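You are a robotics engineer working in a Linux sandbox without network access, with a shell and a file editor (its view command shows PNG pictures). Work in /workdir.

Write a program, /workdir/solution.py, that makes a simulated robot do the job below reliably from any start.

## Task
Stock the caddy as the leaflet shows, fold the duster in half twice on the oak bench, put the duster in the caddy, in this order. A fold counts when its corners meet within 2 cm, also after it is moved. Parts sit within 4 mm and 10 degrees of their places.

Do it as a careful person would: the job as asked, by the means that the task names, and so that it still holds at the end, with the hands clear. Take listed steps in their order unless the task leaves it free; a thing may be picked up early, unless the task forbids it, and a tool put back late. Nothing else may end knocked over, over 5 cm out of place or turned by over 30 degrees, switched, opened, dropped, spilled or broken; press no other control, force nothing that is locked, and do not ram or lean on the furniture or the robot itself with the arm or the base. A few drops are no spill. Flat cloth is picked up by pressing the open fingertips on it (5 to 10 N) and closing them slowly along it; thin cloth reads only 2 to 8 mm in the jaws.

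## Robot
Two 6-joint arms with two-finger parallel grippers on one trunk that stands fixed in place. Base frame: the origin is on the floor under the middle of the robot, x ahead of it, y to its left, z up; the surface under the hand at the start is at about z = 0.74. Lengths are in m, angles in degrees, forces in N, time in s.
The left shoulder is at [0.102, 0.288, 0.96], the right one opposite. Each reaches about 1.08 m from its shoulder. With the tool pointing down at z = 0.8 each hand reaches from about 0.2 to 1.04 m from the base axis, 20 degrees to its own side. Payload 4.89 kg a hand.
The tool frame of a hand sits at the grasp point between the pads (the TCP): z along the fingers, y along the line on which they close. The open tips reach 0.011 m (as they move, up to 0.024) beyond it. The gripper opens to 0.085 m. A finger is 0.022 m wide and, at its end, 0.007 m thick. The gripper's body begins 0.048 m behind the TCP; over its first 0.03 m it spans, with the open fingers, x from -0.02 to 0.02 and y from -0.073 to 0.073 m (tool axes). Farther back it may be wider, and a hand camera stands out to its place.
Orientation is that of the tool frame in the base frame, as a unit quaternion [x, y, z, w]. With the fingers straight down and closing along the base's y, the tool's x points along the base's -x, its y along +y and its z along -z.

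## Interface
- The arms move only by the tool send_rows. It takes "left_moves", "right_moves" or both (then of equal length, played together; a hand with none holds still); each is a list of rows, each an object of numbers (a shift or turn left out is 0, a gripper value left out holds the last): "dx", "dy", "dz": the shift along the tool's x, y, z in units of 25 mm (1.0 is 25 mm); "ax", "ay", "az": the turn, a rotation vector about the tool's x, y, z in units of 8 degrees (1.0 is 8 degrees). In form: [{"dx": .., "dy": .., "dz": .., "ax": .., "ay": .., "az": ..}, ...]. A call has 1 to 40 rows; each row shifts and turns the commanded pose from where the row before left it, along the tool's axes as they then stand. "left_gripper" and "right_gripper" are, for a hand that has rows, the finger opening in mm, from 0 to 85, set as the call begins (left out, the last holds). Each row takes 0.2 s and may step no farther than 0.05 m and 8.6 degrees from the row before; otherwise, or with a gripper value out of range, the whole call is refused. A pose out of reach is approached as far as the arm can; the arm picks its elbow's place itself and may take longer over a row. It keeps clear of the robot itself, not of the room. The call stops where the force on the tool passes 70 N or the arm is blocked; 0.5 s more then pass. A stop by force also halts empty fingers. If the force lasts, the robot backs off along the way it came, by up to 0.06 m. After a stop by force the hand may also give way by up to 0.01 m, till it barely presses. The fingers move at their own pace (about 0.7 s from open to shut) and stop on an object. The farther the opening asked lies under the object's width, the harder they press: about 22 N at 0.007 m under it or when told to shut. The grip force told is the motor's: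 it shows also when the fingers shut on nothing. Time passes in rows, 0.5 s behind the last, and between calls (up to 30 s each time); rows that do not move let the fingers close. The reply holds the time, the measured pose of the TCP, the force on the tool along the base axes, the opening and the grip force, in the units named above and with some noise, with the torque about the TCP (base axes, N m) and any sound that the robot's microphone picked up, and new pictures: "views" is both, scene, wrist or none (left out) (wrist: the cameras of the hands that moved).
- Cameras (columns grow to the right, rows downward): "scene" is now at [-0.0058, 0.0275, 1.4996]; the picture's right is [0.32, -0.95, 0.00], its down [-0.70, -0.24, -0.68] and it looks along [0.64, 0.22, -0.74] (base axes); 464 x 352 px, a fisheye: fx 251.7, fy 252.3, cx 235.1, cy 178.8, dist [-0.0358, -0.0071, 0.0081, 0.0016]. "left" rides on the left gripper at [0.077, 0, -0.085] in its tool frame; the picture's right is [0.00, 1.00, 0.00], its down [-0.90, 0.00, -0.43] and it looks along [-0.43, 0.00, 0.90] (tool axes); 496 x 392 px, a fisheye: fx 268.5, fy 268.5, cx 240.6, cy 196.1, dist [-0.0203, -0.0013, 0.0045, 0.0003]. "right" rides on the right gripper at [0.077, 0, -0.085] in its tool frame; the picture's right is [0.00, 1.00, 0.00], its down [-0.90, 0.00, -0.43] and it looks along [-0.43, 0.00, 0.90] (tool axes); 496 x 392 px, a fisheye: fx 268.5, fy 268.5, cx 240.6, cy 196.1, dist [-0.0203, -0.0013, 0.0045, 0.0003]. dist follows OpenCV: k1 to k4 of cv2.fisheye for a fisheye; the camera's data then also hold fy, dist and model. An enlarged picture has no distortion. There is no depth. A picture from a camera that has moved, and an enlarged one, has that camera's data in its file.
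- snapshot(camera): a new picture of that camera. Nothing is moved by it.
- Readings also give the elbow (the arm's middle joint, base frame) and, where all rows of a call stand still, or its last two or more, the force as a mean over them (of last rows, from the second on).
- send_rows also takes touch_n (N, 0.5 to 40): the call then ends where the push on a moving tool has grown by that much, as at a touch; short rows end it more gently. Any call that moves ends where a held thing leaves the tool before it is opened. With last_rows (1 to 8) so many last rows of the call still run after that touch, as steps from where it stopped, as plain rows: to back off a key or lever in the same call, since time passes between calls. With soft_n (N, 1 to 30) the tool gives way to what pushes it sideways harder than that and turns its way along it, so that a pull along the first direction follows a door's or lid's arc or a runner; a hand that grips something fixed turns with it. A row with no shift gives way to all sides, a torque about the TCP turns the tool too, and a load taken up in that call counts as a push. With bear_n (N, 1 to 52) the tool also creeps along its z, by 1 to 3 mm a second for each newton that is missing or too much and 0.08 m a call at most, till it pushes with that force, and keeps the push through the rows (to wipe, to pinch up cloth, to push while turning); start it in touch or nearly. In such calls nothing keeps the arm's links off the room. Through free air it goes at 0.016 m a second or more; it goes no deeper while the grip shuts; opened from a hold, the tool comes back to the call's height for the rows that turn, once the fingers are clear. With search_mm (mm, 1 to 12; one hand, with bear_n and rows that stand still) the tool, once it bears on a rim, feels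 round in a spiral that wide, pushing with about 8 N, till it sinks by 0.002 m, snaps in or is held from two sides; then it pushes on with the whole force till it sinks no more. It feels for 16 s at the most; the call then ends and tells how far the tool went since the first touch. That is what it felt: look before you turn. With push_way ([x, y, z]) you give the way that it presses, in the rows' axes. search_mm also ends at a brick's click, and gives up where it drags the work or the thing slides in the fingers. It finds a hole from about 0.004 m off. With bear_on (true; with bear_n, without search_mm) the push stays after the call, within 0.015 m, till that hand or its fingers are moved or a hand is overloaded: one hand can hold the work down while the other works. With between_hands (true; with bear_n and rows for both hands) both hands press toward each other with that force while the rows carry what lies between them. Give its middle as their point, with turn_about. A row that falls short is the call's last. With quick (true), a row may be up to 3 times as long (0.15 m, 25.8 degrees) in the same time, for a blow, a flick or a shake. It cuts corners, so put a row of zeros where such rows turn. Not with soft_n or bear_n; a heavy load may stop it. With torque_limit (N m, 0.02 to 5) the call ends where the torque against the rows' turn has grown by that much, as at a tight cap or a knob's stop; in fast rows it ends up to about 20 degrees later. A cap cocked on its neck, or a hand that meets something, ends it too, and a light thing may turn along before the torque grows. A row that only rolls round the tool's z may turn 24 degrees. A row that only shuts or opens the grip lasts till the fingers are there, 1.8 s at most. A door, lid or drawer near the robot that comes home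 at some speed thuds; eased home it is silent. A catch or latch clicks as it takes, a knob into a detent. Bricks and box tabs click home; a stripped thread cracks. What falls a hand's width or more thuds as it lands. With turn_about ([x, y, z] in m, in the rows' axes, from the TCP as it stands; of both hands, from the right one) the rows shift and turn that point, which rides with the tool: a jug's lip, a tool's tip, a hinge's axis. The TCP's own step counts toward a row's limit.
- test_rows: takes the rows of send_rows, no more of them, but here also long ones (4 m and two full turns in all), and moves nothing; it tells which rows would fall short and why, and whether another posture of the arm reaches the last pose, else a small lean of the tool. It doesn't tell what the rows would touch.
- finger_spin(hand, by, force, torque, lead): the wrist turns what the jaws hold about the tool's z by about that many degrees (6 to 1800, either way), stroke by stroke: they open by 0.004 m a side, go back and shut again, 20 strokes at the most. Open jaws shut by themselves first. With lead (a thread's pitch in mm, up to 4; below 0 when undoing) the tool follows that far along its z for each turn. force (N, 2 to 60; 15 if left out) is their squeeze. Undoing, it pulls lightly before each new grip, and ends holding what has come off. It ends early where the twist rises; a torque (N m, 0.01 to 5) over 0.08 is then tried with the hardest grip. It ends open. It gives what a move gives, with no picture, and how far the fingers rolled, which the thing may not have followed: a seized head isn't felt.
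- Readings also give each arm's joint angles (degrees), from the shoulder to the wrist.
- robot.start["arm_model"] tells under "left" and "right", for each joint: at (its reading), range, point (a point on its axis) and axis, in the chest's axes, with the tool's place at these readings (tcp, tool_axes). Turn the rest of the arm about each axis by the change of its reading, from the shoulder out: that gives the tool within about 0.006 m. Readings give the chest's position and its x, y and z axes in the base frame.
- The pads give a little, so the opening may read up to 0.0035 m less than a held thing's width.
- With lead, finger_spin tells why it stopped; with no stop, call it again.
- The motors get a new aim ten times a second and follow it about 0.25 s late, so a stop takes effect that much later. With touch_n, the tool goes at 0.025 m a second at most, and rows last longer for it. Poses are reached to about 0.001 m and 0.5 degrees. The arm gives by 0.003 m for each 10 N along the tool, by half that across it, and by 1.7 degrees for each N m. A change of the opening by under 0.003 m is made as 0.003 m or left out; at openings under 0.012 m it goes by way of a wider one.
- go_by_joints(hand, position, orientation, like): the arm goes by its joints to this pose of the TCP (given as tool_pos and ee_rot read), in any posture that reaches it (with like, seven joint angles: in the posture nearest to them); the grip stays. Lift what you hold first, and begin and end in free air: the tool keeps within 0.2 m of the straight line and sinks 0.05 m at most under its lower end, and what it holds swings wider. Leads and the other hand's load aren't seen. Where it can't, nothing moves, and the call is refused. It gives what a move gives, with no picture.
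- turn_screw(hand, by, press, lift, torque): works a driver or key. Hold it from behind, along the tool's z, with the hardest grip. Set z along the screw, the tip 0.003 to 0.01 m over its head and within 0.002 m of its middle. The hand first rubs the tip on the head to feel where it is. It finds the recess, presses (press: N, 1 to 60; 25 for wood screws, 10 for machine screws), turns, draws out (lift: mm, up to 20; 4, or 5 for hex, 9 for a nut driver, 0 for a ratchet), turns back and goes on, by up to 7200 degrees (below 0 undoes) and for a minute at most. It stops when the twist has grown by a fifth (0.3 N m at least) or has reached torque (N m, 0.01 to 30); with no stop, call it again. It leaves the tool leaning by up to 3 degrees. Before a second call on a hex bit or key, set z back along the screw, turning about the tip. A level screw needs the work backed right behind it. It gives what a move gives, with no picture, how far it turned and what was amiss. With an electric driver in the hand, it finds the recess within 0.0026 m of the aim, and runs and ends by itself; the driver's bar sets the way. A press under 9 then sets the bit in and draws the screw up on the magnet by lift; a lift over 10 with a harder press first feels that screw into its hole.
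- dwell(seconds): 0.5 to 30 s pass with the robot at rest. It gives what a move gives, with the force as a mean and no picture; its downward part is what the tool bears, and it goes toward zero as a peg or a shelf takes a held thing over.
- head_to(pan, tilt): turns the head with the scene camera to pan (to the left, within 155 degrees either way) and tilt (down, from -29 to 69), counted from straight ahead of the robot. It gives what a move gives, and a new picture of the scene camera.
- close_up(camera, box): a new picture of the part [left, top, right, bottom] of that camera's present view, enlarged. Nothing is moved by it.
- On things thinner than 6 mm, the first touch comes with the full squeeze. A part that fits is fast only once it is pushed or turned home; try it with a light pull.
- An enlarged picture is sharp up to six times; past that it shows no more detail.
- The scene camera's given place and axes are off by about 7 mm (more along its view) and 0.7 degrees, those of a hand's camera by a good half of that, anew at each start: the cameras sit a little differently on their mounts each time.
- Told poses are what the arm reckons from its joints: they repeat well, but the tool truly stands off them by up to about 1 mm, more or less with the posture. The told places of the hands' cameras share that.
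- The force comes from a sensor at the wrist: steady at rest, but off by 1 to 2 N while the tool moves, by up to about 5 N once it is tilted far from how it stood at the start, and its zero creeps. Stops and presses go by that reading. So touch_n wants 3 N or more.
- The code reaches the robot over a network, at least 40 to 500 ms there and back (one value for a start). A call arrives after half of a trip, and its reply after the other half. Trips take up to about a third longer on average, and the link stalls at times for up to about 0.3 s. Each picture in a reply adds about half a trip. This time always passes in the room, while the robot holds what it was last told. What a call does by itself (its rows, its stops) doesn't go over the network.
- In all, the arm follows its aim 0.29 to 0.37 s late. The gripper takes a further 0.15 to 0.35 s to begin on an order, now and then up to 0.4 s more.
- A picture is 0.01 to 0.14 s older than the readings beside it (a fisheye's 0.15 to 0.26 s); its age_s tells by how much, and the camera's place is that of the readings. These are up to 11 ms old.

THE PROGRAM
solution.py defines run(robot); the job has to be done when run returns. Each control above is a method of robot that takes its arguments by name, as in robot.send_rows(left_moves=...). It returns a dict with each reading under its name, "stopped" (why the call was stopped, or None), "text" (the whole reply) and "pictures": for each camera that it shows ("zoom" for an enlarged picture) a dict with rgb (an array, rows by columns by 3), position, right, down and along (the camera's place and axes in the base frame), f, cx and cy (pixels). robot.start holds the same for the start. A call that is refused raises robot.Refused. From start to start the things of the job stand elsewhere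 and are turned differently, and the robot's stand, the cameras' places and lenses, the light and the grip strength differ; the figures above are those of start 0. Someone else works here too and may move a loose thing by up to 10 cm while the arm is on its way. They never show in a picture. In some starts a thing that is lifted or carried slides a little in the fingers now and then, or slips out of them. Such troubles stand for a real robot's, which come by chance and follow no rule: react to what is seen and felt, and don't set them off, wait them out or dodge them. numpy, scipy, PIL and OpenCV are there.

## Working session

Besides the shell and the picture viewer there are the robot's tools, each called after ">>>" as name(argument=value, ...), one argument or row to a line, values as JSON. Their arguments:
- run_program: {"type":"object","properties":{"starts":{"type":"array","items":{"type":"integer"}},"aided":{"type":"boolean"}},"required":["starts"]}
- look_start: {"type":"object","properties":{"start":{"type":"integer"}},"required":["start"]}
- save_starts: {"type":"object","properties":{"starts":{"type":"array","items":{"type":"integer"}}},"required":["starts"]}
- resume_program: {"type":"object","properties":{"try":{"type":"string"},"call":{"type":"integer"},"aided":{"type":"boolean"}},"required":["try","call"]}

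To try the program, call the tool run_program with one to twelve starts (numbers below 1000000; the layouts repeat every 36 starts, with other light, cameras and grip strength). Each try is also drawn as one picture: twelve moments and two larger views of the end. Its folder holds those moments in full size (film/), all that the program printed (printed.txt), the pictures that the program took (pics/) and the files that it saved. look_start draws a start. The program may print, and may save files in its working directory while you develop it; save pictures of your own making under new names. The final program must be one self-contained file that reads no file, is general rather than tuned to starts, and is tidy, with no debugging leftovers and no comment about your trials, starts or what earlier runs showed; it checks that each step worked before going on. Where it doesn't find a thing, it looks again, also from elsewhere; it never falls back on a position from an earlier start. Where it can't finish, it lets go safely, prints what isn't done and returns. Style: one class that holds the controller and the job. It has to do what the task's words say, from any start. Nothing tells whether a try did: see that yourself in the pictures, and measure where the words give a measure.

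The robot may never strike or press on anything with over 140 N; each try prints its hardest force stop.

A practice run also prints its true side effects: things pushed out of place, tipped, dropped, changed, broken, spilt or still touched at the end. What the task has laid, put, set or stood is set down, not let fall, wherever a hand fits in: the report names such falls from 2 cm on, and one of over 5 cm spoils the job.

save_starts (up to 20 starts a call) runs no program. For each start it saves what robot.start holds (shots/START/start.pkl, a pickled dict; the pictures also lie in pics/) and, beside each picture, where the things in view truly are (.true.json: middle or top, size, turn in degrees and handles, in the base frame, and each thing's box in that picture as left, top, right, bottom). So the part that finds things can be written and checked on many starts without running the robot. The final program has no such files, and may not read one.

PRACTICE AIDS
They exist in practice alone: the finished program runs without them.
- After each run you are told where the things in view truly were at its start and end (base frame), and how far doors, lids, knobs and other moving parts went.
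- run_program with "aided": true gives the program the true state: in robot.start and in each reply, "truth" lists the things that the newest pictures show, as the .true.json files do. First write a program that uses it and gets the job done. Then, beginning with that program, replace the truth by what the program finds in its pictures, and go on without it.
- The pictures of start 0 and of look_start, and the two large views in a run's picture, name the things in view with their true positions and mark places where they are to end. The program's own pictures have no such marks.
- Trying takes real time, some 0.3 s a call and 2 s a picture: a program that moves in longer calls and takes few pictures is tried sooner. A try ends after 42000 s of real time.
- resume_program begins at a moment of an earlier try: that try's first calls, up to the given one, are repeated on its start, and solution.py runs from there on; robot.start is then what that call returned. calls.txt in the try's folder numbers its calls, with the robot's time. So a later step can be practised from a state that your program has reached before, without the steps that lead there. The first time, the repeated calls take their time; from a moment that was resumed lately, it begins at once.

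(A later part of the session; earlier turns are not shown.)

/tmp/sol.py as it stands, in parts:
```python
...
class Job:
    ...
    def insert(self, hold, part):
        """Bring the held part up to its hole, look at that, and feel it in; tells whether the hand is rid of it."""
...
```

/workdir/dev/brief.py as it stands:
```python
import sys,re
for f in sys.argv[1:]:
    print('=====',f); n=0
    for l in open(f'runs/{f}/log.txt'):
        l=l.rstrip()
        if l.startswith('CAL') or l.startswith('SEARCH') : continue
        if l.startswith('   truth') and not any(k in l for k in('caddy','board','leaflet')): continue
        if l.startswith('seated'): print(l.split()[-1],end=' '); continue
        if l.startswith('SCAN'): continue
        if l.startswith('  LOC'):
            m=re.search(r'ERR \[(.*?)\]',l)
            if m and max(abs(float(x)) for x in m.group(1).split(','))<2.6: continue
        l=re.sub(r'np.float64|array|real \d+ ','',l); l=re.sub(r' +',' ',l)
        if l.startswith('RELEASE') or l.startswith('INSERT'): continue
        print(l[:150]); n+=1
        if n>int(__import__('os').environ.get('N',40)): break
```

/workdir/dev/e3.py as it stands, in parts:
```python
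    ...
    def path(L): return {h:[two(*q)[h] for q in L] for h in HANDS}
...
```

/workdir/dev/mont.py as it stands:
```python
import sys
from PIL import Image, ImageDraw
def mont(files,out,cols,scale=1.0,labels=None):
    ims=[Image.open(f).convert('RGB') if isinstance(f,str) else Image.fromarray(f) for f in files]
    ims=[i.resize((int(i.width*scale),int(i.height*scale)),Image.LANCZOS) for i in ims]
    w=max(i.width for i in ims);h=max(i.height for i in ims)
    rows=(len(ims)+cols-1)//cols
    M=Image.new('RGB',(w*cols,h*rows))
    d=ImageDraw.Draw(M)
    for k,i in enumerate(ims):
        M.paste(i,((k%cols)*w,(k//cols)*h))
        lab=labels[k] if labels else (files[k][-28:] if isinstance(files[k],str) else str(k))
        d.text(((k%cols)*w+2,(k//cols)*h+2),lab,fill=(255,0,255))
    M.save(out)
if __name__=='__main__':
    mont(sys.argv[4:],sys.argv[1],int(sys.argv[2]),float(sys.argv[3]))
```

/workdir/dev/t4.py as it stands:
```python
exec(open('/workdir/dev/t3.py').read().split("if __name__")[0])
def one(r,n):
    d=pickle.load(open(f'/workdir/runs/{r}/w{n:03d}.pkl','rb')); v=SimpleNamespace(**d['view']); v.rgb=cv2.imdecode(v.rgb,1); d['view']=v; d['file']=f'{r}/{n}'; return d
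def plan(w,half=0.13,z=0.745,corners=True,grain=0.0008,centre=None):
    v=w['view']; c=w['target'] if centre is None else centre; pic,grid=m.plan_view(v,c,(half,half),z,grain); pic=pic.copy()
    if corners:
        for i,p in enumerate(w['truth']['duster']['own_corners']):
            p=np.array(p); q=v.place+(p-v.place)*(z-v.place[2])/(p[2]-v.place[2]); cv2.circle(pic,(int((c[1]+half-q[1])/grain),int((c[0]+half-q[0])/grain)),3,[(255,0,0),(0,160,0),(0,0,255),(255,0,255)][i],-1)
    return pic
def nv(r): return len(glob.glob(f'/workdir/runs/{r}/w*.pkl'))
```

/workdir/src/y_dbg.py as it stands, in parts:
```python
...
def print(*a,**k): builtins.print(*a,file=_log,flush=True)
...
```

>>> run_program(
  starts=[264,265,266,267,268,269,270,271,272,273,274,275],
  aided=true,
)

```text
start 264: the program ran to its end; ended at 1060 s after 590 calls; force stops 0; side effects: none; picture: runs/069_start264/film.png
truly, at the start (base frame, m): stubby brush middle [0.573, 0.308, 0.786], turned -164.0 degrees; air puffer middle [0.492, 0.294, 0.795], turned -34.0 degrees; cleaner bottle middle [0.702, 0.385, 0.785], turned -101.0 degrees; swab tube middle [0.752, 0.315, 0.749], turned 89.0 degrees; duster middle [0.675, -0.004, 0.761], its own corners [[0.615, -0.058, 0.741], [0.584, 0.031, 0.741], [0.742, -0.031, 0.741], [0.705, -0.109, 0.741]], 21% lying open; caddy top [0.571, -0.325, 0.746], turned -90.0 degrees; cleaning job board middle [0.593, 0.315, 0.744], turned -90.0 degrees; caddy middle [0.598, -0.325, 0.755], turned -90.0 degrees; leaflet middle [0.883, 0.004, 0.873], turned -92.0 degrees
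truly, at the end (base frame, m): stubby brush middle [0.701, -0.248, 0.791], turned 81.0 degrees; air puffer middle [0.701, -0.3, 0.8], turned -138.0 degrees; cleaner bottle middle [0.701, -0.354, 0.79], turned -115.0 degrees; swab tube middle [0.701, -0.403, 0.788], turned -8.0 degrees; duster middle [0.571, -0.331, 0.75], its own corners [[0.495, -0.402, 0.757], [0.495, -0.403, 0.751], [0.492, -0.403, 0.749], [0.496, -0.403, 0.748]], 27% lying open; oak bench top [0.728, -0.02, 0.74], turned -90.0 degrees; caddy top [0.572, -0.325, 0.746], turned -90.0 degrees; cleaning job board middle [0.593, 0.315, 0.744], turned -90.0 degrees; caddy middle [0.599, -0.325, 0.755], turned -90.0 degrees
truly, parts that move: door lever turns from 0 (shut) to 40 (open) degrees: -0 at the start, -0 to -0 on the way, -0 at the end

start 265: the program ran to its end; ended at 410 s after 186 calls; force stops 0; side effects: none; picture: runs/069_start265/film.png
truly, at the start (base frame, m): stubby brush middle [0.537, 0.244, 0.786], turned -151.0 degrees; air puffer middle [0.497, 0.119, 0.761], turned -23.0 degrees; cleaner bottle middle [0.43, 0.313, 0.785], turned 53.0 degrees; swab tube middle [0.387, 0.247, 0.749], turned -93.0 degrees; duster middle [0.571, -0.045, 0.763], its own corners [[0.525, -0.095, 0.741], [0.488, -0.007, 0.741], [0.573, -0.06, 0.797], [0.589, -0.136, 0.741]], 19% lying open; oak bench top [0.678, -0.07, 0.74], turned -90.0 degrees; caddy top [0.521, -0.375, 0.746], turned -90.0 degrees; caddy middle [0.548, -0.375, 0.755], turned -90.0 degrees; cleaning job board middle [0.548, 0.265, 0.744], turned -90.0 degrees; leaflet middle [0.837, 0.036, 0.873], turned -95.0 degrees
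truly, at the end (base frame, m): stubby brush middle [0.552, -0.282, 0.758], turned 95.0 degrees; air puffer middle [0.497, 0.119, 0.761], turned -23.0 degrees; cleaner bottle middle [0.43, 0.313, 0.785], turned 53.0 degrees; swab tube middle [0.387, 0.247, 0.749], turned -93.0 degrees; duster middle [0.571, -0.045, 0.763], its own corners [[0.525, -0.095, 0.741], [0.488, -0.007, 0.741], [0.573, -0.06, 0.797], [0.589, -0.136, 0.741]], 19% lying open; oak bench top [0.678, -0.07, 0.74], turned -90.0 degrees; caddy top [0.526, -0.372, 0.746], turned -86.0 degrees; caddy middle [0.553, -0.37, 0.755], turned -86.0 degrees; cleaning job board middle [0.548, 0.265, 0.744], turned -90.0 degrees

start 266: the program ran to its end; ended at 1193 s after 579 calls; force stops 1, the hardest at 70 N; side effects: none; picture: runs/069_start266/film.png
truly, at the start (base frame, m): stubby brush middle [0.528, 0.395, 0.786], turned -60.0 degrees; air puffer middle [0.636, 0.39, 0.795], turned 159.0 degrees; cleaner bottle middle [0.815, 0.394, 0.754], turned 90.0 degrees; swab tube middle [0.555, 0.347, 0.783], turned -6.0 degrees; duster middle [0.695, 0.109, 0.759], its own corners [[0.635, 0.093, 0.741], [0.598, 0.155, 0.741], [0.695, 0.086, 0.774], [0.718, 0.04, 0.741]], 20% lying open; oak bench top [0.778, 0.08, 0.74], turned -90.0 degrees; caddy top [0.621, -0.225, 0.746], turned -90.0 degrees; cleaning job board middle [0.648, 0.415, 0.744], turned -90.0 degrees; caddy middle [0.648, -0.225, 0.755], turned -90.0 degrees
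truly, at the end (base frame, m): stubby brush middle [0.752, -0.151, 0.791], turned -24.0 degrees; air puffer middle [0.751, -0.203, 0.8], turned 148.0 degrees; cleaner bottle middle [0.751, -0.258, 0.79], turned -3.0 degrees; swab tube middle [0.751, -0.305, 0.788], turned -7.0 degrees; duster middle [0.618, -0.228, 0.751], its own corners [[0.544, -0.302, 0.752], [0.556, -0.302, 0.764], [0.54, -0.299, 0.747], [0.542, -0.301, 0.747]], 26% lying open; oak bench top [0.778, 0.08, 0.74], turned -90.0 degrees; caddy top [0.622, -0.226, 0.746], turned -90.0 degrees; cleaning job board middle [0.648, 0.415, 0.744], turned -90.0 degrees
truly, parts that move: door lever turns from 0 (shut) to 40 (open) degrees: -0 at the start, -0 to -0 on the way, -0 at the end

start 267: the program ran to its end; ended at 1117 s after 604 calls; force stops 0; side effects: none; picture: runs/069_start267/film.png
truly, at the start (base frame, m): stubby brush middle [0.723, 0.306, 0.786], turned 64.0 degrees; air puffer middle [0.72, 0.375, 0.795], turned -174.0 degrees; cleaner bottle middle [0.446, 0.267, 0.754], turned -90.0 degrees; swab tube middle [0.653, 0.326, 0.783], turned -20.0 degrees; duster middle [0.619, -0.028, 0.762], its own corners [[0.572, -0.074, 0.741], [0.526, 0.011, 0.741], [0.651, -0.052, 0.796], [0.702, -0.116, 0.741]], 20% lying open; oak bench top [0.728, -0.02, 0.74], turned -90.0 degrees; caddy top [0.571, -0.325, 0.746], turned -90.0 degrees; cleaning job board middle [0.611, 0.31, 0.744], turned -90.0 degrees; caddy middle [0.598, -0.325, 0.755], turned -90.0 degrees
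truly, at the end (base frame, m): stubby brush middle [0.7, -0.247, 0.791], turned 8.0 degrees; air puffer middle [0.701, -0.3, 0.8], turned 61.0 degrees; cleaner bottle middle [0.701, -0.353, 0.79], turned 110.0 degrees; swab tube middle [0.702, -0.401, 0.788], turned -136.0 degrees; duster middle [0.568, -0.319, 0.754], its own corners [[0.522, -0.285, 0.747], [0.511, -0.401, 0.751], [0.495, -0.399, 0.756], [0.509, -0.406, 0.747]], 25% lying open; oak bench top [0.728, -0.02, 0.74], turned -90.0 degrees; caddy top [0.572, -0.324, 0.746], turned -90.0 degrees; caddy middle [0.599, -0.324, 0.755], turned -90.0 degrees; cleaning job board middle [0.611, 0.31, 0.744], turned -90.0 degrees
truly, parts that move: door lever turns from 0 (shut) to 40 (open) degrees: -0 at the start, -0 to -0 on the way, -0 at the end

start 268: the program ran to its end; ended at 1412 s after 739 calls; force stops 0; side effects: none; picture: runs/069_start268/film.png
truly, at the start (base frame, m): stubby brush middle [0.658, 0.366, 0.786], turned -165.0 degrees; air puffer middle [0.795, 0.353, 0.761], turned -57.0 degrees; cleaner bottle middle [0.63, 0.204, 0.754], turned -180.0 degrees; swab tube middle [0.59, 0.306, 0.783], turned -77.0 degrees; duster middle [0.626, 0.029, 0.762], its own corners [[0.571, -0.007, 0.741], [0.544, 0.078, 0.743], [0.606, 0.006, 0.792], [0.704, -0.039, 0.744]], 20% lying open; oak bench top [0.728, -0.02, 0.74], turned -90.0 degrees; caddy top [0.571, -0.325, 0.746], turned -90.0 degrees; caddy middle [0.598, -0.325, 0.755], turned -90.0 degrees; cleaning job board middle [0.598, 0.315, 0.744], turned -90.0 degrees; leaflet middle [0.894, -0.029, 0.873], turned -84.0 degrees
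truly, at the end (base frame, m): stubby brush middle [0.701, -0.249, 0.791], turned 73.0 degrees; air puffer middle [0.701, -0.301, 0.8], turned -80.0 degrees; cleaner bottle middle [0.701, -0.354, 0.79], turned -115.0 degrees; swab tube middle [0.7, -0.402, 0.788], turned 169.0 degrees; duster middle [0.575, -0.327, 0.75], its own corners [[0.505, -0.401, 0.755], [0.5, -0.398, 0.754], [0.5, -0.405, 0.749], [0.501, -0.403, 0.747]], 26% lying open; oak bench top [0.728, -0.02, 0.74], turned -90.0 degrees; caddy top [0.571, -0.324, 0.746], turned -90.0 degrees; cleaning job board middle [0.598, 0.315, 0.744], turned -90.0 degrees; caddy middle [0.598, -0.324, 0.755], turned -90.0 degrees
truly, parts that move: door lever turns from 0 (shut) to 40 (open) degrees: -0 at the start, -0 to -0 on the way, -0 at the end

start 269: the program ran to its end; ended at 1029 s after 577 calls; force stops 0; side effects: none; picture: runs/069_start269/film.png
truly, at the start (base frame, m): stubby brush middle [0.629, 0.247, 0.752], turned -180.0 degrees; air puffer middle [0.524, 0.411, 0.795], turned -116.0 degrees; cleaner bottle middle [0.477, 0.342, 0.785], turned 47.0 degrees; swab tube middle [0.654, 0.389, 0.783], turned -62.0 degrees; duster middle [0.637, 0.071, 0.758], its own corners [[0.581, 0.053, 0.746], [0.543, 0.12, 0.741], [0.675, 0.02, 0.769], [0.687, -0.01, 0.741]], 21% lying open; oak bench top [0.678, 0.03, 0.74], turned -90.0 degrees; caddy top [0.521, -0.275, 0.746], turned -90.0 degrees; cleaning job board middle [0.548, 0.365, 0.744], turned -90.0 degrees; caddy middle [0.548, -0.275, 0.755], turned -90.0 degrees; leaflet middle [0.825, 0.054, 0.873], turned -84.0 degrees
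truly, at the end (base frame, m): stubby brush middle [0.652, -0.201, 0.791], turned -25.0 degrees; air puffer middle [0.651, -0.254, 0.8], turned 112.0 degrees; cleaner bottle middle [0.651, -0.307, 0.79], turned 39.0 degrees; swab tube middle [0.651, -0.355, 0.788], turned 156.0 degrees; duster middle [0.523, -0.28, 0.75], its own corners [[0.452, -0.354, 0.756], [0.447, -0.353, 0.751], [0.448, -0.359, 0.749], [0.45, -0.357, 0.747]], 27% lying open; oak bench top [0.678, 0.03, 0.74], turned -90.0 degrees; caddy top [0.522, -0.276, 0.746], turned -90.0 degrees; cleaning job board middle [0.548, 0.365, 0.744], turned -90.0 degrees; caddy middle [0.549, -0.276, 0.755], turned -90.0 degrees
truly, parts that move: door lever turns from 0 (shut) to 40 (open) degrees: -0 at the start, -0 to -0 on the way, -0 at the end

start 270: the program ran to its end; ended at 1095 s after 618 calls; force stops 0; side effects: none; picture: runs/069_start270/film.png
truly, at the start (base frame, m): stubby brush middle [0.765, 0.307, 0.752], turned 85.0 degrees; air puffer middle [0.538, 0.245, 0.795], turned 148.0 degrees; cleaner bottle middle [0.603, 0.263, 0.785], turned -143.0 degrees; swab tube middle [0.479, 0.319, 0.783], turned 68.0 degrees; duster middle [0.628, 0.041, 0.761], its own corners [[0.582, 0.017, 0.745], [0.543, 0.092, 0.744], [0.607, 0.016, 0.789], [0.648, -0.02, 0.742]], 20% lying open; oak bench top [0.728, -0.02, 0.74], turned -90.0 degrees; caddy top [0.571, -0.325, 0.746], turned -90.0 degrees; caddy middle [0.598, -0.325, 0.755], turned -90.0 degrees; cleaning job board middle [0.595, 0.286, 0.744], turned -96.0 degrees; leaflet middle [0.874, -0.024, 0.873], turned -91.0 degrees
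truly, at the end (base frame, m): stubby brush middle [0.701, -0.251, 0.791], turned 28.0 degrees; air puffer middle [0.701, -0.302, 0.8], turned 59.0 degrees; cleaner bottle middle [0.701, -0.356, 0.79], turned -144.0 degrees; swab tube middle [0.701, -0.404, 0.788], turned -36.0 degrees; duster middle [0.57, -0.329, 0.75], its own corners [[0.493, -0.402, 0.747], [0.5, -0.401, 0.76], [0.493, -0.402, 0.751], [0.496, -0.406, 0.751]], 27% lying open; oak bench top [0.728, -0.02, 0.74], turned -90.0 degrees; caddy top [0.571, -0.326, 0.746], turned -90.0 degrees; caddy middle [0.598, -0.326, 0.755], turned -90.0 degrees; cleaning job board middle [0.595, 0.286, 0.744], turned -96.0 degrees
truly, parts that move: door lever turns from 0 (shut) to 40 (open) degrees: -0 at the start, -0 to -0 on the way, -0 at the end

start 271: the program ran to its end; ended at 1510 s after 725 calls; force stops 0; side effects: none; picture: runs/069_start271/film.png
truly, at the start (base frame, m): stubby brush middle [0.449, 0.42, 0.786], turned 143.0 degrees; air puffer middle [0.629, 0.445, 0.795], turned 53.0 degrees; cleaner bottle middle [0.52, 0.475, 0.785], turned 163.0 degrees; swab tube middle [0.573, 0.465, 0.783], turned -62.0 degrees; duster middle [0.647, 0.155, 0.759], its own corners [[0.586, 0.107, 0.741], [0.547, 0.196, 0.747], [0.656, 0.119, 0.786], [0.716, 0.085, 0.741]], 21% lying open; caddy top [0.521, -0.175, 0.746], turned -90.0 degrees; cleaning job board middle [0.539, 0.432, 0.744], turned -96.0 degrees; caddy middle [0.548, -0.175, 0.755], turned -90.0 degrees; leaflet middle [0.846, 0.233, 0.873], turned -81.0 degrees
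truly, at the end (base frame, m): stubby brush middle [0.653, -0.099, 0.791], turned 126.0 degrees; air puffer middle [0.652, -0.152, 0.8], turned 32.0 degrees; cleaner bottle middle [0.651, -0.205, 0.79], turned 150.0 degrees; swab tube middle [0.649, -0.253, 0.788], turned 161.0 degrees; duster middle [0.522, -0.174, 0.75], its own corners [[0.441, -0.246, 0.747], [0.456, -0.245, 0.76], [0.446, -0.247, 0.756], [0.46, -0.222, 0.751]], 26% lying open; oak bench top [0.678, 0.13, 0.74], turned -90.0 degrees; caddy top [0.522, -0.171, 0.746], turned -92.0 degrees; cleaning job board middle [0.539, 0.432, 0.744], turned -96.0 degrees

start 272: the program ran to its end; ended at 1164 s after 737 calls; force stops 0; side effects: none; picture: runs/069_start272/film.png
truly, at the start (base frame, m): stubby brush middle [0.635, 0.315, 0.786], turned -50.0 degrees; air puffer middle [0.575, 0.363, 0.795], turned 119.0 degrees; cleaner bottle middle [0.654, 0.38, 0.785], turned 6.0 degrees; swab tube middle [0.489, 0.259, 0.783], turned 29.0 degrees; duster middle [0.673, 0.027, 0.758], its own corners [[0.613, -0.005, 0.741], [0.573, 0.067, 0.741], [0.671, 0.001, 0.785], [0.709, -0.049, 0.741]], 20% lying open; oak bench top [0.728, -0.02, 0.74], turned -90.0 degrees; caddy top [0.571, -0.325, 0.746], turned -90.0 degrees; cleaning job board middle [0.575, 0.306, 0.744], turned -86.0 degrees; caddy middle [0.598, -0.325, 0.755], turned -90.0 degrees; leaflet middle [0.863, 0.055, 0.873], turned -85.0 degrees
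truly, at the end (base frame, m): stubby brush middle [0.701, -0.248, 0.791], turned -71.0 degrees; air puffer middle [0.7, -0.3, 0.8], turned -16.0 degrees; cleaner bottle middle [0.701, -0.354, 0.79], turned 126.0 degrees; swab tube middle [0.701, -0.402, 0.788], turned -66.0 degrees; duster middle [0.567, -0.328, 0.75], its own corners [[0.49, -0.404, 0.753], [0.501, -0.4, 0.761], [0.491, -0.401, 0.747], [0.492, -0.406, 0.748]], 26% lying open; oak bench top [0.728, -0.02, 0.74], turned -90.0 degrees; caddy top [0.572, -0.325, 0.746], turned -90.0 degrees; cleaning job board middle [0.575, 0.306, 0.744], turned -86.0 degrees; caddy middle [0.599, -0.325, 0.755], turned -90.0 degrees

start 273: the program ran to its end; ended at 963 s after 568 calls; force stops 0; side effects: none; picture: runs/069_start273/film.png
truly, at the start (base frame, m): stubby brush middle [0.66, 0.361, 0.786], turned 60.0 degrees; air puffer middle [0.579, 0.372, 0.795], turned 180.0 degrees; cleaner bottle middle [0.423, 0.393, 0.785], turned 11.0 degrees; swab tube middle [0.522, 0.349, 0.783], turned -94.0 degrees; duster middle [0.608, 0.079, 0.759], its own corners [[0.544, 0.026, 0.741], [0.499, 0.112, 0.741], [0.695, 0.07, 0.741], [0.625, -0.015, 0.742]], 25% lying open; oak bench top [0.678, 0.08, 0.74], turned -90.0 degrees; caddy top [0.521, -0.225, 0.746], turned -90.0 degrees; cleaning job board middle [0.54, 0.392, 0.744], turned -100.0 degrees; caddy middle [0.548, -0.225, 0.755], turned -90.0 degrees; leaflet middle [0.835, 0.139, 0.873], turned -101.0 degrees
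truly, at the end (base frame, m): stubby brush middle [0.65, -0.149, 0.791], turned 50.0 degrees; air puffer middle [0.651, -0.201, 0.8], turned 165.0 degrees; cleaner bottle middle [0.649, -0.255, 0.79], turned -113.0 degrees; swab tube middle [0.65, -0.303, 0.788], turned -99.0 degrees; duster middle [0.515, -0.232, 0.752], its own corners [[0.439, -0.303, 0.752], [0.449, -0.3, 0.756], [0.45, -0.3, 0.76], [0.448, -0.307, 0.749]], 26% lying open; oak bench top [0.678, 0.08, 0.74], turned -90.0 degrees; caddy top [0.521, -0.225, 0.746], turned -90.0 degrees; cleaning job board middle [0.54, 0.392, 0.744], turned -100.0 degrees

start 274: the program ran to its end; ended at 951 s after 544 calls; force stops 0; side effects: none; picture: runs/069_start274/film.png
truly, at the start (base frame, m): stubby brush middle [0.493, 0.339, 0.786], turned 45.0 degrees; air puffer middle [0.668, 0.241, 0.795], turned -75.0 degrees; cleaner bottle middle [0.543, 0.32, 0.785], turned -101.0 degrees; swab tube middle [0.654, 0.387, 0.783], turned -114.0 degrees; duster middle [0.606, -0.007, 0.757], its own corners [[0.545, -0.045, 0.741], [0.492, 0.009, 0.744], [0.672, -0.014, 0.741], [0.618, -0.083, 0.746]], 25% lying open; oak bench top [0.678, -0.02, 0.74], turned -90.0 degrees; caddy top [0.521, -0.325, 0.746], turned -90.0 degrees; cleaning job board middle [0.548, 0.315, 0.744], turned -90.0 degrees; caddy middle [0.548, -0.325, 0.755], turned -90.0 degrees; leaflet middle [0.863, 0.05, 0.873], turned -95.0 degrees
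truly, at the end (base frame, m): stubby brush middle [0.65, -0.249, 0.791], turned -63.0 degrees; air puffer middle [0.65, -0.301, 0.8], turned 161.0 degrees; cleaner bottle middle [0.651, -0.355, 0.79], turned -113.0 degrees; swab tube middle [0.651, -0.403, 0.788], turned 102.0 degrees; duster middle [0.521, -0.329, 0.75], its own corners [[0.453, -0.404, 0.756], [0.445, -0.402, 0.751], [0.449, -0.407, 0.751], [0.448, -0.405, 0.748]], 27% lying open; oak bench top [0.678, -0.02, 0.74], turned -90.0 degrees; caddy top [0.521, -0.325, 0.746], turned -90.0 degrees; cleaning job board middle [0.548, 0.315, 0.744], turned -90.0 degrees; caddy middle [0.548, -0.325, 0.755], turned -90.0 degrees
truly, parts that move: door lever turns from 0 (shut) to 40 (open) degrees: -0 at the start, -0 to -0 on the way, -0 at the end

start 275: the program ran to its end; ended at 947 s after 550 calls; force stops 0; side effects: none; picture: runs/069_start275/film.png
truly, at the start (base frame, m): stubby brush middle [0.675, 0.386, 0.786], turned -141.0 degrees; air puffer middle [0.568, 0.428, 0.795], turned 125.0 degrees; cleaner bottle middle [0.656, 0.435, 0.785], turned -86.0 degrees; swab tube middle [0.489, 0.286, 0.783], turned 144.0 degrees; duster middle [0.635, 0.096, 0.761], its own corners [[0.574, 0.032, 0.742], [0.548, 0.137, 0.747], [0.641, 0.07, 0.798], [0.634, 0.023, 0.741]], 20% lying open; oak bench top [0.678, 0.03, 0.74], turned -90.0 degrees; caddy top [0.521, -0.275, 0.746], turned -90.0 degrees; cleaning job board middle [0.566, 0.359, 0.744], turned -88.0 degrees; leaflet middle [0.846, 0.015, 0.873], turned -87.0 degrees; caddy middle [0.548, -0.275, 0.755], turned -90.0 degrees
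truly, at the end (base frame, m): stubby brush middle [0.65, -0.2, 0.791], turned -88.0 degrees; air puffer middle [0.651, -0.252, 0.8], turned -11.0 degrees; cleaner bottle middle [0.651, -0.305, 0.79], turned -107.0 degrees; swab tube middle [0.65, -0.354, 0.788], turned 31.0 degrees; duster middle [0.522, -0.278, 0.75], its own corners [[0.448, -0.355, 0.747], [0.447, -0.356, 0.751], [0.45, -0.355, 0.753], [0.455, -0.353, 0.756]], 27% lying open; oak bench top [0.678, 0.03, 0.74], turned -90.0 degrees; caddy top [0.521, -0.275, 0.746], turned -90.0 degrees; cleaning job board middle [0.566, 0.359, 0.744], turned -88.0 degrees; caddy middle [0.548, -0.276, 0.755], turned -90.0 degrees
truly, parts that move: door lever turns from 0 (shut) to 40 (open) degrees: -0 at the start, -0 to -0 on the way, -0 at the end
```

```bash
cd /workdir && python dev/g.py 069; grep -h "^BEAR" runs/069_*/log.txt | wc -l; grep -h "^BEAR" runs/069_*/log.txt | head -12
```

```text
== 069_start264
 [STOP c 103 stopp] [STOP c 310 stopp] [SHORT c 310 {'ri] [STOP c 409 stopp]  n4 317/282/301/286 F1 w178 -1,6,2 -3,7,4 320/156/311/159 s6 | F2 w183 max 8 161/154/159/164 s2 (8) | ST w187 max 9 157/158/160/155 s2 | END 9 -> Done: 
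== 069_start265
 [STOP c 76 stoppe] [SHORT c 76 {'rig] -> Not done: stocking the caddy; folding the duster and putting 
== 069_start266
 [STOP c 409 stopp]  n5 313/312/312/317 F1 w165 -5,-7,0 -1,-5,6 323/158/314/159 s7 [SHORT c 488 {'ri] | F2 w170 max 22 158/157/159/162 s4 (21) | ST w175 max 27 156/154/160/154 s2 | END 24 -> Done: 
== 069_start267
 [STOP c 107 stopp]  n5 313/295/309/304 F1 w176 22,16,1 1,9,1 323/157/317/155 s12 | F2 w181 max 27 161/155/161/160 s3 (27) | ST w185 max 122 164/153/155/159 s6 | END 122 -> Done: 
== 069_start268
  n10 317/297/313/304 F1 w183 -3,2,1 4,3,2 315/159/316/158 s6 | F2 w188 max 12 160/157/161/158 s2 (10) | ST w192 max 9 157/154/159/154 s3 | END 9 -> Done: 
== 069_start269
  n4 320/278/310/289 F1 w168 -2,3,1 -2,2,3 318/158/315/160 s6 | F2 w173 max 10 161/157/163/160 s4 (10) | ST w177 max 11 160/156/159/156 s4 | END 10 -> Done: 
== 069_start270
  n8 316/284/314/284 F1 w160 -4,-6,11 0,-2,4 318/158/315/161 s5 | F2 w165 max 18 160/156/160/158 s2 (17) | ST w169 max 15 157/155/159/155 s3 | END 15 -> Done: 
== 069_start271
 [SHORT c 63 {'rig] [SHORT c 139 {'ri] [SHORT c 225 {'ri]  n11 313/283/311/283 F1 w163 24,-23,15 -2,-5,4 319/157/314/159 s5 | F2 w168 max 31 158/157/158/159 s3 (30) [STOP c 684 stopp] [SHORT c 684 {'ri] | ST w173 max 32 158/155/160/155 s2 | END 31 -> Done: 
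== 069_start272
 [STOP c 91 stoppe] [SHORT c 91 {'rig] [STOP c 342 stopp] [SHORT c 342 {'ri]  n5 312/318/314/314 F1 w223 -7,-9,1 -4,-5,6 323/159/317/158 s8 | F2 w228 max 21 161/156/161/160 s2 (20) | ST w233 max 18 157/156/158/155 s3 | END 17 -> Done: 
== 069_start273
  n6 314/317/312/314 F1 w153 1,-2,6 -2,-2,3 317/159/313/158 s4 | F2 w158 max 16 160/161/162/158 s5 (15) [STOP c 527 stopp] [SHORT c 527 {'ri] | ST w163 max 13 159/146/159/164 s8 | END 14 -> Done: 
== 069_start274
 [STOP c 183 stopp]  n4 314/285/313/285 F1 w158 -3,-2,2 -2,1,5 315/158/316/161 s5 | F2 w163 max 11 160/158/163/158 s4 (11) | ST w167 max 10 158/154/159/156 s3 | END 10 -> Done: 
== 069_start275
 [STOP c 344 stopp]  n5 311/312/316/317 F1 w156 0,-3,11 -2,-1,2 315/155/314/159 s5 | F2 w161 max 14 160/153/159/158 s2 (14) [STOP c 516 stopp] [SHORT c 516 {'ri] | ST w165 max 12 157/154/158/155 s2 | END 12 -> Done: 
5
BEAR [-1.1] [3.7] 1 [-10.5]
BEAR [1.5 1.2] [ 5.  18.3] 9 [0.6, 0.4]
BEAR [-0.1] [3.7] 1 [-12.6]
BEAR [0.1 0.3] [11.8  6.6] 6 [0.6, 0.2]
BEAR [-0.2 -0.2] [4.6 2.9] 9 [0.8, 1.3]
```

```bash
cd /workdir; N=60 python dev/brief.py 069_start265 | cut -c1-140; tail -2 runs/069_start265/log.txt | cut -c1-200; grep -h "^STOP" runs/069_*/log.txt | cut -c1-130 | sed 's/c [0-9]*//; s/row [0-9]*//' | sort | uniq -c
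```

```text
===== 069_start265
CADDY [ 0.546 -0.38 0. ] [0.548, -0.375, 0.755] t 7 c 3 w 1
MAP edge-caddy -0.1895 work [ 0.5261 -0.0396 0.74 ] board [0.5136 0.2627] [0.548, 0.265, 0.744] t 55 c 24 w 11
PICK brush ('right', 0, 0.0236, ([ 0.537, 0.243, 0.796, 41.836, -0.321, -0.123])) t 89 c 38 w 16
INHAND brush ang 0 d [0.0, 0.0, 0.0] 0 best 0.65 gain 0.00 truemid-exp [0.3, 0.2, -1.8] tilt 0 w 17
INHAND brush ang 0 d [0.0, 0.0, 0.0] 0 best 0.61 gain 0.00 truemid-exp [0.4, -0.1, -1.8] tilt 1 w 18
INHAND brush ang 0 d [0.0, 0.0, 0.0] 0 best 0.63 gain 0.00 truemid-exp [0.4, 0.5, -1.8] tilt 0 w 19
INHAND brush ang 0 d [-6.8, 0.0, -0.5] -8 best 0.61 gain 0.02 truemid-exp [0.4, -0.0, -1.7] tilt 0 w 20
INHAND brush ang 0 d [-6.8, 0.0, -0.5] -8 best 0.60 gain 0.04 truemid-exp [0.0, 0.1, -1.2] tilt 0 w 21
INHAND brush ang 0 d [-6.8, 0.0, -0.5] -8 best 0.65 gain 0.02 truemid-exp [0.3, 0.5, -2.1] tilt 0 w 22
INHAND brush ang 0 d [-6.8, 0.0, -0.5] -8 best 0.66 gain 0.03 truemid-exp [-0.2, -0.2, -2.0] tilt 1 w 23
INHAND brush ang 0 d [-6.8, 0.0, -0.5] -8 best 0.64 gain 0.02 truemid-exp [-0.2, 0.5, -1.7] tilt 0 w 24
INHAND brush ang 0 d [0.0, 0.0, 0.0] 0 best 0.63 gain 0.00 truemid-exp [0.1, 0.6, -2.0] tilt 0 w 25
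INHAND brush ang 0 d [-6.8, 0.0, -0.5] -8 best 0.63 gain 0.02 truemid-exp [-0.2, -0.0, -1.7] tilt 1 w 26
INHAND brush ang 0 d [-6.8, 0.0, -0.5] -8 best 0.66 gain 0.02 truemid-exp [0.4, 0.0, -1.9] tilt 0 w 27
INHAND brush ang 0 d [-6.8, 0.0, -0.5] -8 best 0.69 gain 0.05 truemid-exp [-0.1, -0.0, -2.2] tilt 0 w 28
INHAND brush ang 0 d [-7.3, -0.0, 3.5] -8 best 0.66 gain 0.01 truemid-exp [0.8, -0.0, 1.2] tilt 0 w 29
INHAND brush ang 0 d [-7.3, 0.0, 3.5] -8 best 0.64 gain 0.00 truemid-exp [0.2, 0.5, 1.8] tilt 0 w 30
INHAND brush ang 0 d [-7.3, -0.0, 3.5] -8 best 0.65 gain 0.01 truemid-exp [-0.1, 0.0, 1.8] tilt 0 w 31
INHAND brush ang 0 d [-0.0, 0.0, 4.0] 0 best 0.47 gain 0.00 truemid-exp [0.0, 0.5, 1.1] tilt 0 w 32
INHAND brush ang 0 d [-0.0, -0.0, 4.0] 0 best 0.50 gain 0.00 truemid-exp [0.4, 0.3, 1.8] tilt 1 w 33
INHAND brush ang 0 d [25.8, 0.0, -7.4] 32 best 0.33 gain 0.26 truemid-exp [-1.3, 0.7, 41.4] tilt 1 w 34
STOP c 76 stopped in row 4 (right hand): the held thing left the tool; the commanded pose is now the measured one
SHORT c 76 {'right': [8.6, -11.2, 7.5]} []
CADDY [ 0.5476 -0.3763 0. ] [0.548, -0.375, 0.755] t 142 c 83 w 35
-0.19 -1.0 -0.48 -0.48  truth: caddy [0.554, -0.371, 0.755] tilt 0 yaw -86.0 c 92
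PICK brush None t 170 c 94 w 38
PICK brush None t 196 c 105 w 41
 truth: caddy [0.553, -0.37, 0.755] tilt 0 yaw -86.0 c 113
PICK brush None t 223 c 115 w 43
PICK brush None t 249 c 125 w 45
PICK brush None t 275 c 135 w 47
 LOC brush c [551.3, -283.1, 760.6] tilt 90 hd -177 q [0.65 0.78] tot 2513 ERR [-0.7, -0.1, 2.6] truetilt 90 0.6s
PICK brush None t 302 c 145 w 49
PICK brush None t 328 c 155 w 51
 truth: caddy [0.553, -0.37, 0.755] tilt 0 yaw -86.0 c 163
PICK brush None t 354 c 165 w 53
PICK brush None t 380 c 175 w 55
PICK brush None t 406 c 185 w 57
Not done: stocking the caddy; folding the duster and putting it in the caddy (the brush could not be brought to its hole).
END t 410 c 186 w 57
Not done: stocking the caddy; folding the duster and putting it in the caddy (the brush could not be brought to its hole).
END t 410 real 511 c 186 w 57
      5 STOP  stopped in  (right hand): it sank and bears again, or is held from two sides; the commanded pose is now the measur
      1 STOP  stopped in  (right hand): the force on the tool passed its limit at 70 N (the readings are from after the stop); t
      7 STOP  stopped in  (right hand): the held thing left the tool; the commanded pose is now the measured one
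```

```bash
cd /workdir && python dev/k2.py 069 266:170 267:181 271:168 272:228; grep -A1 "^JUT\|^JAWS" runs/069_start267/log.txt | grep "^J" | tail -4; python - <<'E'
exec(open('/workdir/dev/t4.py').read())
import sys; sys.path.insert(0,'/workdir/dev')
from mont import mont
from PIL import Image
F=[]
for st,k in [(266,165),(267,176),(271,163)]:
    r=f'069_start{st}'; S=sorted(glob.glob(f'/workdir/runs/{r}/s[0-9]*.png'))
    F+=[cv2.resize(plan(one(r,k-1),0.2,grain=0.0008),(330,330),interpolation=cv2.INTER_AREA)]+[cv2.resize(np.array(Image.open(f).convert('RGB')),(360,330)) for f in S[:1]]+[cv2.resize(plan(one(r,k),0.2,grain=0.0008),(330,330),interpolation=cv2.INTER_AREA),cv2.resize(plan(one(r,nv(r)-1),0.12,grain=0.0007),(330,330),interpolation=cv2.INTER_AREA)]
mont(F,'/tmp/b.png',4,0.9)
E
```

```text
== 266:170
  T [[-105, -161, 7], [-104, -156, 1], [-98, 162, 1], [-103, 155, 1]]
  T [[-164, 65, 6], [-159, 64, 1], [155, 82, 1], [147, 87, 1]]
  JUT [-3.9,-16.0] [-3.8,-15.8] 3.7
  T [[-188, -21, -1], [-182, -22, -5], [129, -27, 1], [121, -22, 1]]
  JUT [24.2,20.1] [18.6,18.6] -0.5
  JAWS [[-1,142,1],[3,142,-6],[308,142,-28],[300,147,-28]] open [2.4,2.4]
  FAR [81.5,-22.7] [[77.7,-23.2,1.0],[84.7,-28.2,1.0]]
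  FAR [84.0,-22.2] [[77.7,-23.2,1.0],[84.7,-28.2,1.0]]
  LAID [[0,147,-2],[-3,146,-8],[26,145,-35],[20,150,-35]] D [7,40,8,39,42,36] c 513
  T [[81, -24, 6], [71, -28, 17], [86, -28, 1], [80, -23, 1]]
== 267:181
  T [[-77, 173, 2], [-103, -142, 2], [-104, -151, 1], [-99, 157, 1]]
  T [[162, 68, 2], [-152, 71, 1], [-162, 71, 1], [143, 87, 1]]
  JUT [-7.2,-14.5] [-7.0,-14.3] 3.2
  T [[133, 51, 2], [-180, 74, 0], [-188, 75, -5], [116, 71, 1]]
  JUT [22.2,24.0] [13.7,16.9] -0.1
  JAWS [[314,121,-27],[9,144,-14],[0,142,-2],[298,142,-28]] open [2.3,2.3]
  FAR [81.5,69.5] [[75.0,69.7,1.0],[91.0,48.7,2.0]]
  FAR [91.0,71.0] [[74.0,69.7,1.0],[91.0,49.7,2.0]]
  LAID [[23,133,-35],[-5,148,-15],[1,146,-2],[7,155,-35]] D [38,14,35,27,42,24] c 544
  T [[92, 51, 1], [73, 68, 7], [88, 68, 10], [76, 73, 1]]
== 271:168
  T [[-105, 161, 1], [-103, -155, 1], [-105, -160, 5], [-81, 138, 16]]
  T [[156, 83, 1], [-154, 64, 1], [-159, 66, 6], [135, 59, 13]]
  JUT [-5.3,-15.6] [-5.1,-15.5] 3.7
  T [[128, 2, 1], [-180, 11, 1], [-185, 13, 4], [106, -20, 13]]
  JUT [23.9,24.3] [19.5,21.5] -1.4
  JAWS [[311,135,-26],[8,147,-11],[3,149,-2],[288,114,-14]] open [2.7,2.3]
  FAR [81.5,-3.0] [[85.8,-3.2,1.0],[61.8,-24.2,13.0]]
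  FAR [82.0,-1.5] [[82.8,-2.2,1.0],[60.8,-24.2,13.0]]
  LAID [[26,152,-35],[-7,149,-13],[-3,151,-6],[2,129,-24]] D [40,8,29,35,41,25] c 658
  T [[86, -2, 1], [64, -6, 23], [73, -1, 18], [66, -24, 9]]
== 272:228
  T [[-107, -158, 7], [-103, -153, 1], [-98, 165, 1], [-105, 156, 2]]
  T [[-164, 71, 6], [-159, 68, 1], [155, 82, 1], [146, 88, 3]]
  JUT [-3.9,-11.8] [-3.8,-11.8] 3.1
  T [[-187, 79, 5], [-182, 76, -1], [133, 68, 1], [124, 75, 3]]
  JUT [20.1,22.2] [19.7,20.7] -0.5
  JAWS [[2,144,-1],[6,140,-9],[313,137,-27],[304,144,-25]] open [2.7,2.5]
  FAR [81.5,74.5] [[88.3,68.6,1.0],[79.3,75.6,3.0]]
  FAR [86.0,76.0] [[87.3,68.6,1.0],[78.3,75.6,3.0]]
  LAID [[-1,150,-4],[-4,146,-10],[23,146,-35],[16,153,-32]] D [8,37,10,33,39,31] c 669
  T [[86, 73, 8], [75, 67, 17], [89, 69, 1], [81, 75, 1]]
JAWS [[314, 121, -27], [9, 144, -14], [0, 142, -2], [298, 142, -28]] open [2.3, 2.3]
JUT [-90.0, -92.0] [-90.0, -92.0] 1.3
JUT [22.2, 21.2] [21.1, 21.2] 0.2
JAWS [[-10, 13, -34], [10, -5, -13], [1, -1, -1], [10, -9, -15]] open [5.7, 3.0]
```

View /tmp/a.png

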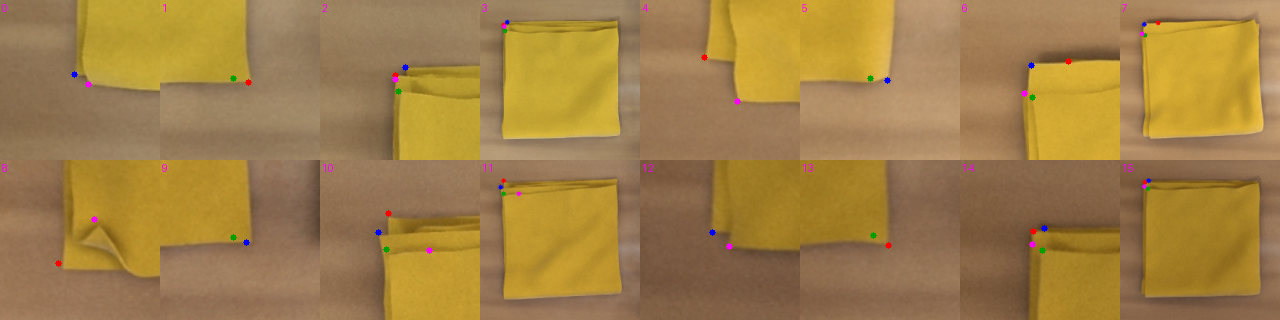

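View /tmp/b.png

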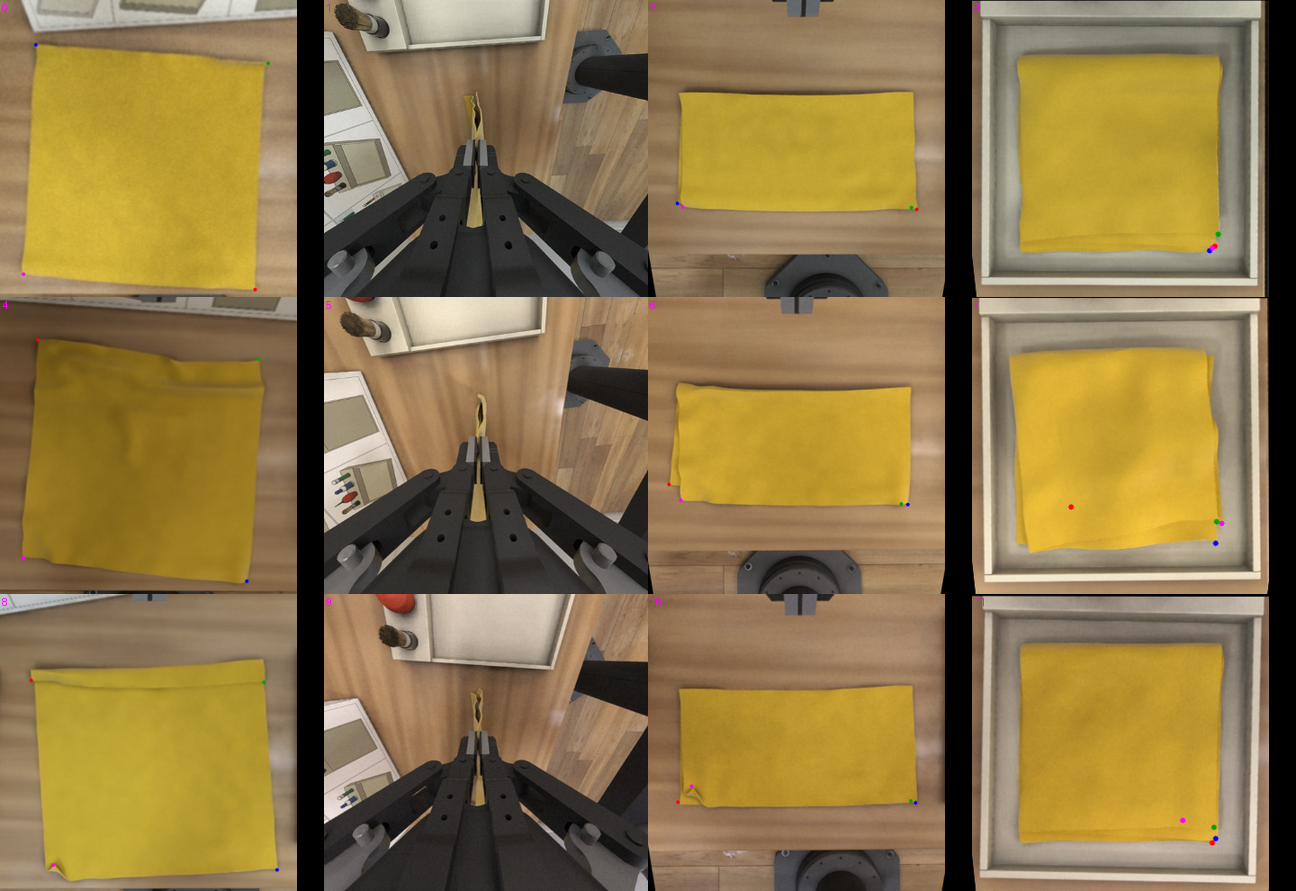

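```bash
cd /workdir && sed -n '86,106p' runs/069_start265/calls.txt | tr '\n' ';'; grep -n "truth: stubby" runs/069_start265/log.txt | tail -4; python dev/m1.py 069; cat > /tmp/q.py <<'E'
import sys,glob,re,ast,numpy as np
R=[]
for pre in ('064','066','069'):
  for d in sorted(glob.glob('runs/'+pre+'*')):
    L=[l for l in open(d+'/log.txt').read().split('\n') if 'truth:' not in l and not l.startswith('BEAR')]
    for i,l in enumerate(L):
        if l.startswith('SHEET') and L[i+2].startswith('PINCH') and L[i+3].startswith('HANG') and 'left' in L[i+2] and 'right' in L[i+2]:
            C=np.array(ast.literal_eval(re.search(r'TRUE (\[\[.*?\]\])',L[i+1]).group(1)))
            P=ast.literal_eval(re.search(r'PINCH (\{.*\})',L[i+2]).group(1))
            H=np.array(ast.literal_eval(re.search(r'HANG (\[\[.*?\]\])',L[i+3]).group(1)))
            o=np.argsort(C[:,0]); near=sorted(o[:2],key=lambda k:-C[k,1]); far=sorted(o[2:],key=lambda k:-C[k,1])
            U=[(C[f,:2]-C[n,:2])/np.linalg.norm(C[f,:2]-C[n,:2]) for n,f in zip(near,far)]
            dd=[(np.array(P[h][0])-C[n,:2])@u for h,n,u in zip(('left','right'),near,U)]
            v=C[near[0],:2]-C[near[1],:2]; v/=np.linalg.norm(v)
            shear=np.degrees(np.arcsin(v@(U[0]+U[1])/2))
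            sk=(H[near[0],1]-H[far[0],1]+H[near[1],1]-H[far[1],1])/2
            R.append([sk,dd[0]-dd[1],shear,1-2*(near[0]%2),np.degrees(np.arctan2(-v[0],v[1])),np.mean(dd)-156])
R=np.array(R); print(len(R),R.mean(0).round(1),R.std(0).round(1)); print(np.corrcoef(R.T)[0].round(2))
A=np.c_[R[:,1:],np.ones(len(R))]; k=np.linalg.lstsq(A,R[:,0],rcond=None)[0]; print(k.round(2),(R[:,0]-A@k).std())
print(np.corrcoef(R[:,0],R[:,3]*R[:,5])[0,1])
E
python /tmp/q.py; python - <<'E'
exec(open('/workdir/dev/t4.py').read())
import sys; sys.path.insert(0,'/workdir/dev')
from mont import mont
F=[cv2.resize(one('069_start265',k)['view'].rgb,(400,360)) for k in (33,34,36,37,38,40)]
mont(F,'/tmp/a.png',6,0.6)
E
```

```text
86 148.8 s send_rows;87 149.1 s close_up;88 150.2 s test_rows;89 153.5 s send_rows;90 153.8 s close_up;91 159.7 s send_rows;92 166.1 s send_rows;93 168.1 s send_rows;94 169.5 s send_rows;95 172.4 s send_rows;96 172.7 s close_up;97 175.7 s send_rows;98 176.0 s close_up;99 176.8 s test_rows;100 180.1 s send_rows;101 180.4 s close_up;102 186.2 s send_rows;103 192.7 s send_rows;104 194.6 s send_rows;105 196.1 s send_rows;106 198.9 s send_rows;54:   truth: stubby brush [0.554, -0.294, 0.758] tilt 90 yaw 96.0 c 78
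63:   truth: stubby brush [0.554, -0.289, 0.758] tilt 90 yaw 94.0 c 91
64:   truth: stubby brush [0.553, -0.283, 0.758] tilt 90 yaw 95.0 c 92
74:   truth: stubby brush [0.552, -0.282, 0.758] tilt 90 yaw 95.0 c 113
069 264  | d 157 nz  1 w 2.7 len n 168 f 165  | d 160 nz  2 w 3.2 len n 167 f 160  skew 5 [317, 282, 301, 286] [6, 4]
069 266  | d 157 nz  1 w 2.4 len n 163 f 161  | d 156 nz  4 w 2.4 len n 166 f 157  skew -3 [313, 312, 312, 317] [4, 3]
069 267  | d 157 nz  1 w 2.3 len n 155 f 143  | d 154 nz  1 w 2.3 len n 163 f 167  skew -12 [313, 295, 309, 304] [6, 8]
069 268  | d 157 nz  1 w 2.4 len n 165 f 165  | d 151 nz  1 w 2.8 len n 163 f 162  skew 2 [317, 297, 313, 304] [4, 11]
069 269  | d 154 nz  1 w 2.8 len n 163 f 159  | d 154 nz  1 w 2.5 len n 164 f 158  skew 0 [320, 278, 310, 289] [7, 5]
069 270  | d 150 nz 11 w 2.8 len n 163 f 156  | d 155 nz  1 w 2.8 len n 166 f 159  skew -2 [316, 284, 314, 284] [5, 5]
069 271  | d 134 nz 14 w 2.3 len n 143 f 162  | d 158 nz  5 w 2.3 len n 167 f 164  skew -15 [313, 283, 311, 283] [15, 3]
069 272  | d 157 nz  1 w 2.5 len n 164 f 156  | d 157 nz  4 w 2.5 len n 167 f 153  skew -9 [312, 318, 314, 314] [5, 3]
069 273  | d 153 nz  8 w 2.4 len n 161 f 156  | d 154 nz  3 w 2.8 len n 166 f 160  skew 1 [314, 317, 312, 314] [3, 4]
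069 274  | d 157 nz  3 w 2.3 len n 167 f 162  | d 155 nz  1 w 2.3 len n 166 f 165  skew 2 [314, 285, 313, 285] [4, 6]
069 275  | d 153 nz 12 w 2.7 len n 166 f 162  | d 160 nz  1 w 2.7 len n 168 f 164  skew -3 [311, 312, 316, 317] [3, 3]
48 [-0.  -0.3  0.3  0.1 -1.  -0.8] [7.3 4.7 2.1 1.  2.9 2. ]
[ 1.    0.38 -0.79  0.8  -0.28  0.06]
[-0.36 -2.08  3.57 -0.33  0.41  0.12] 3.222645899033832
-0.4249445832221089
```

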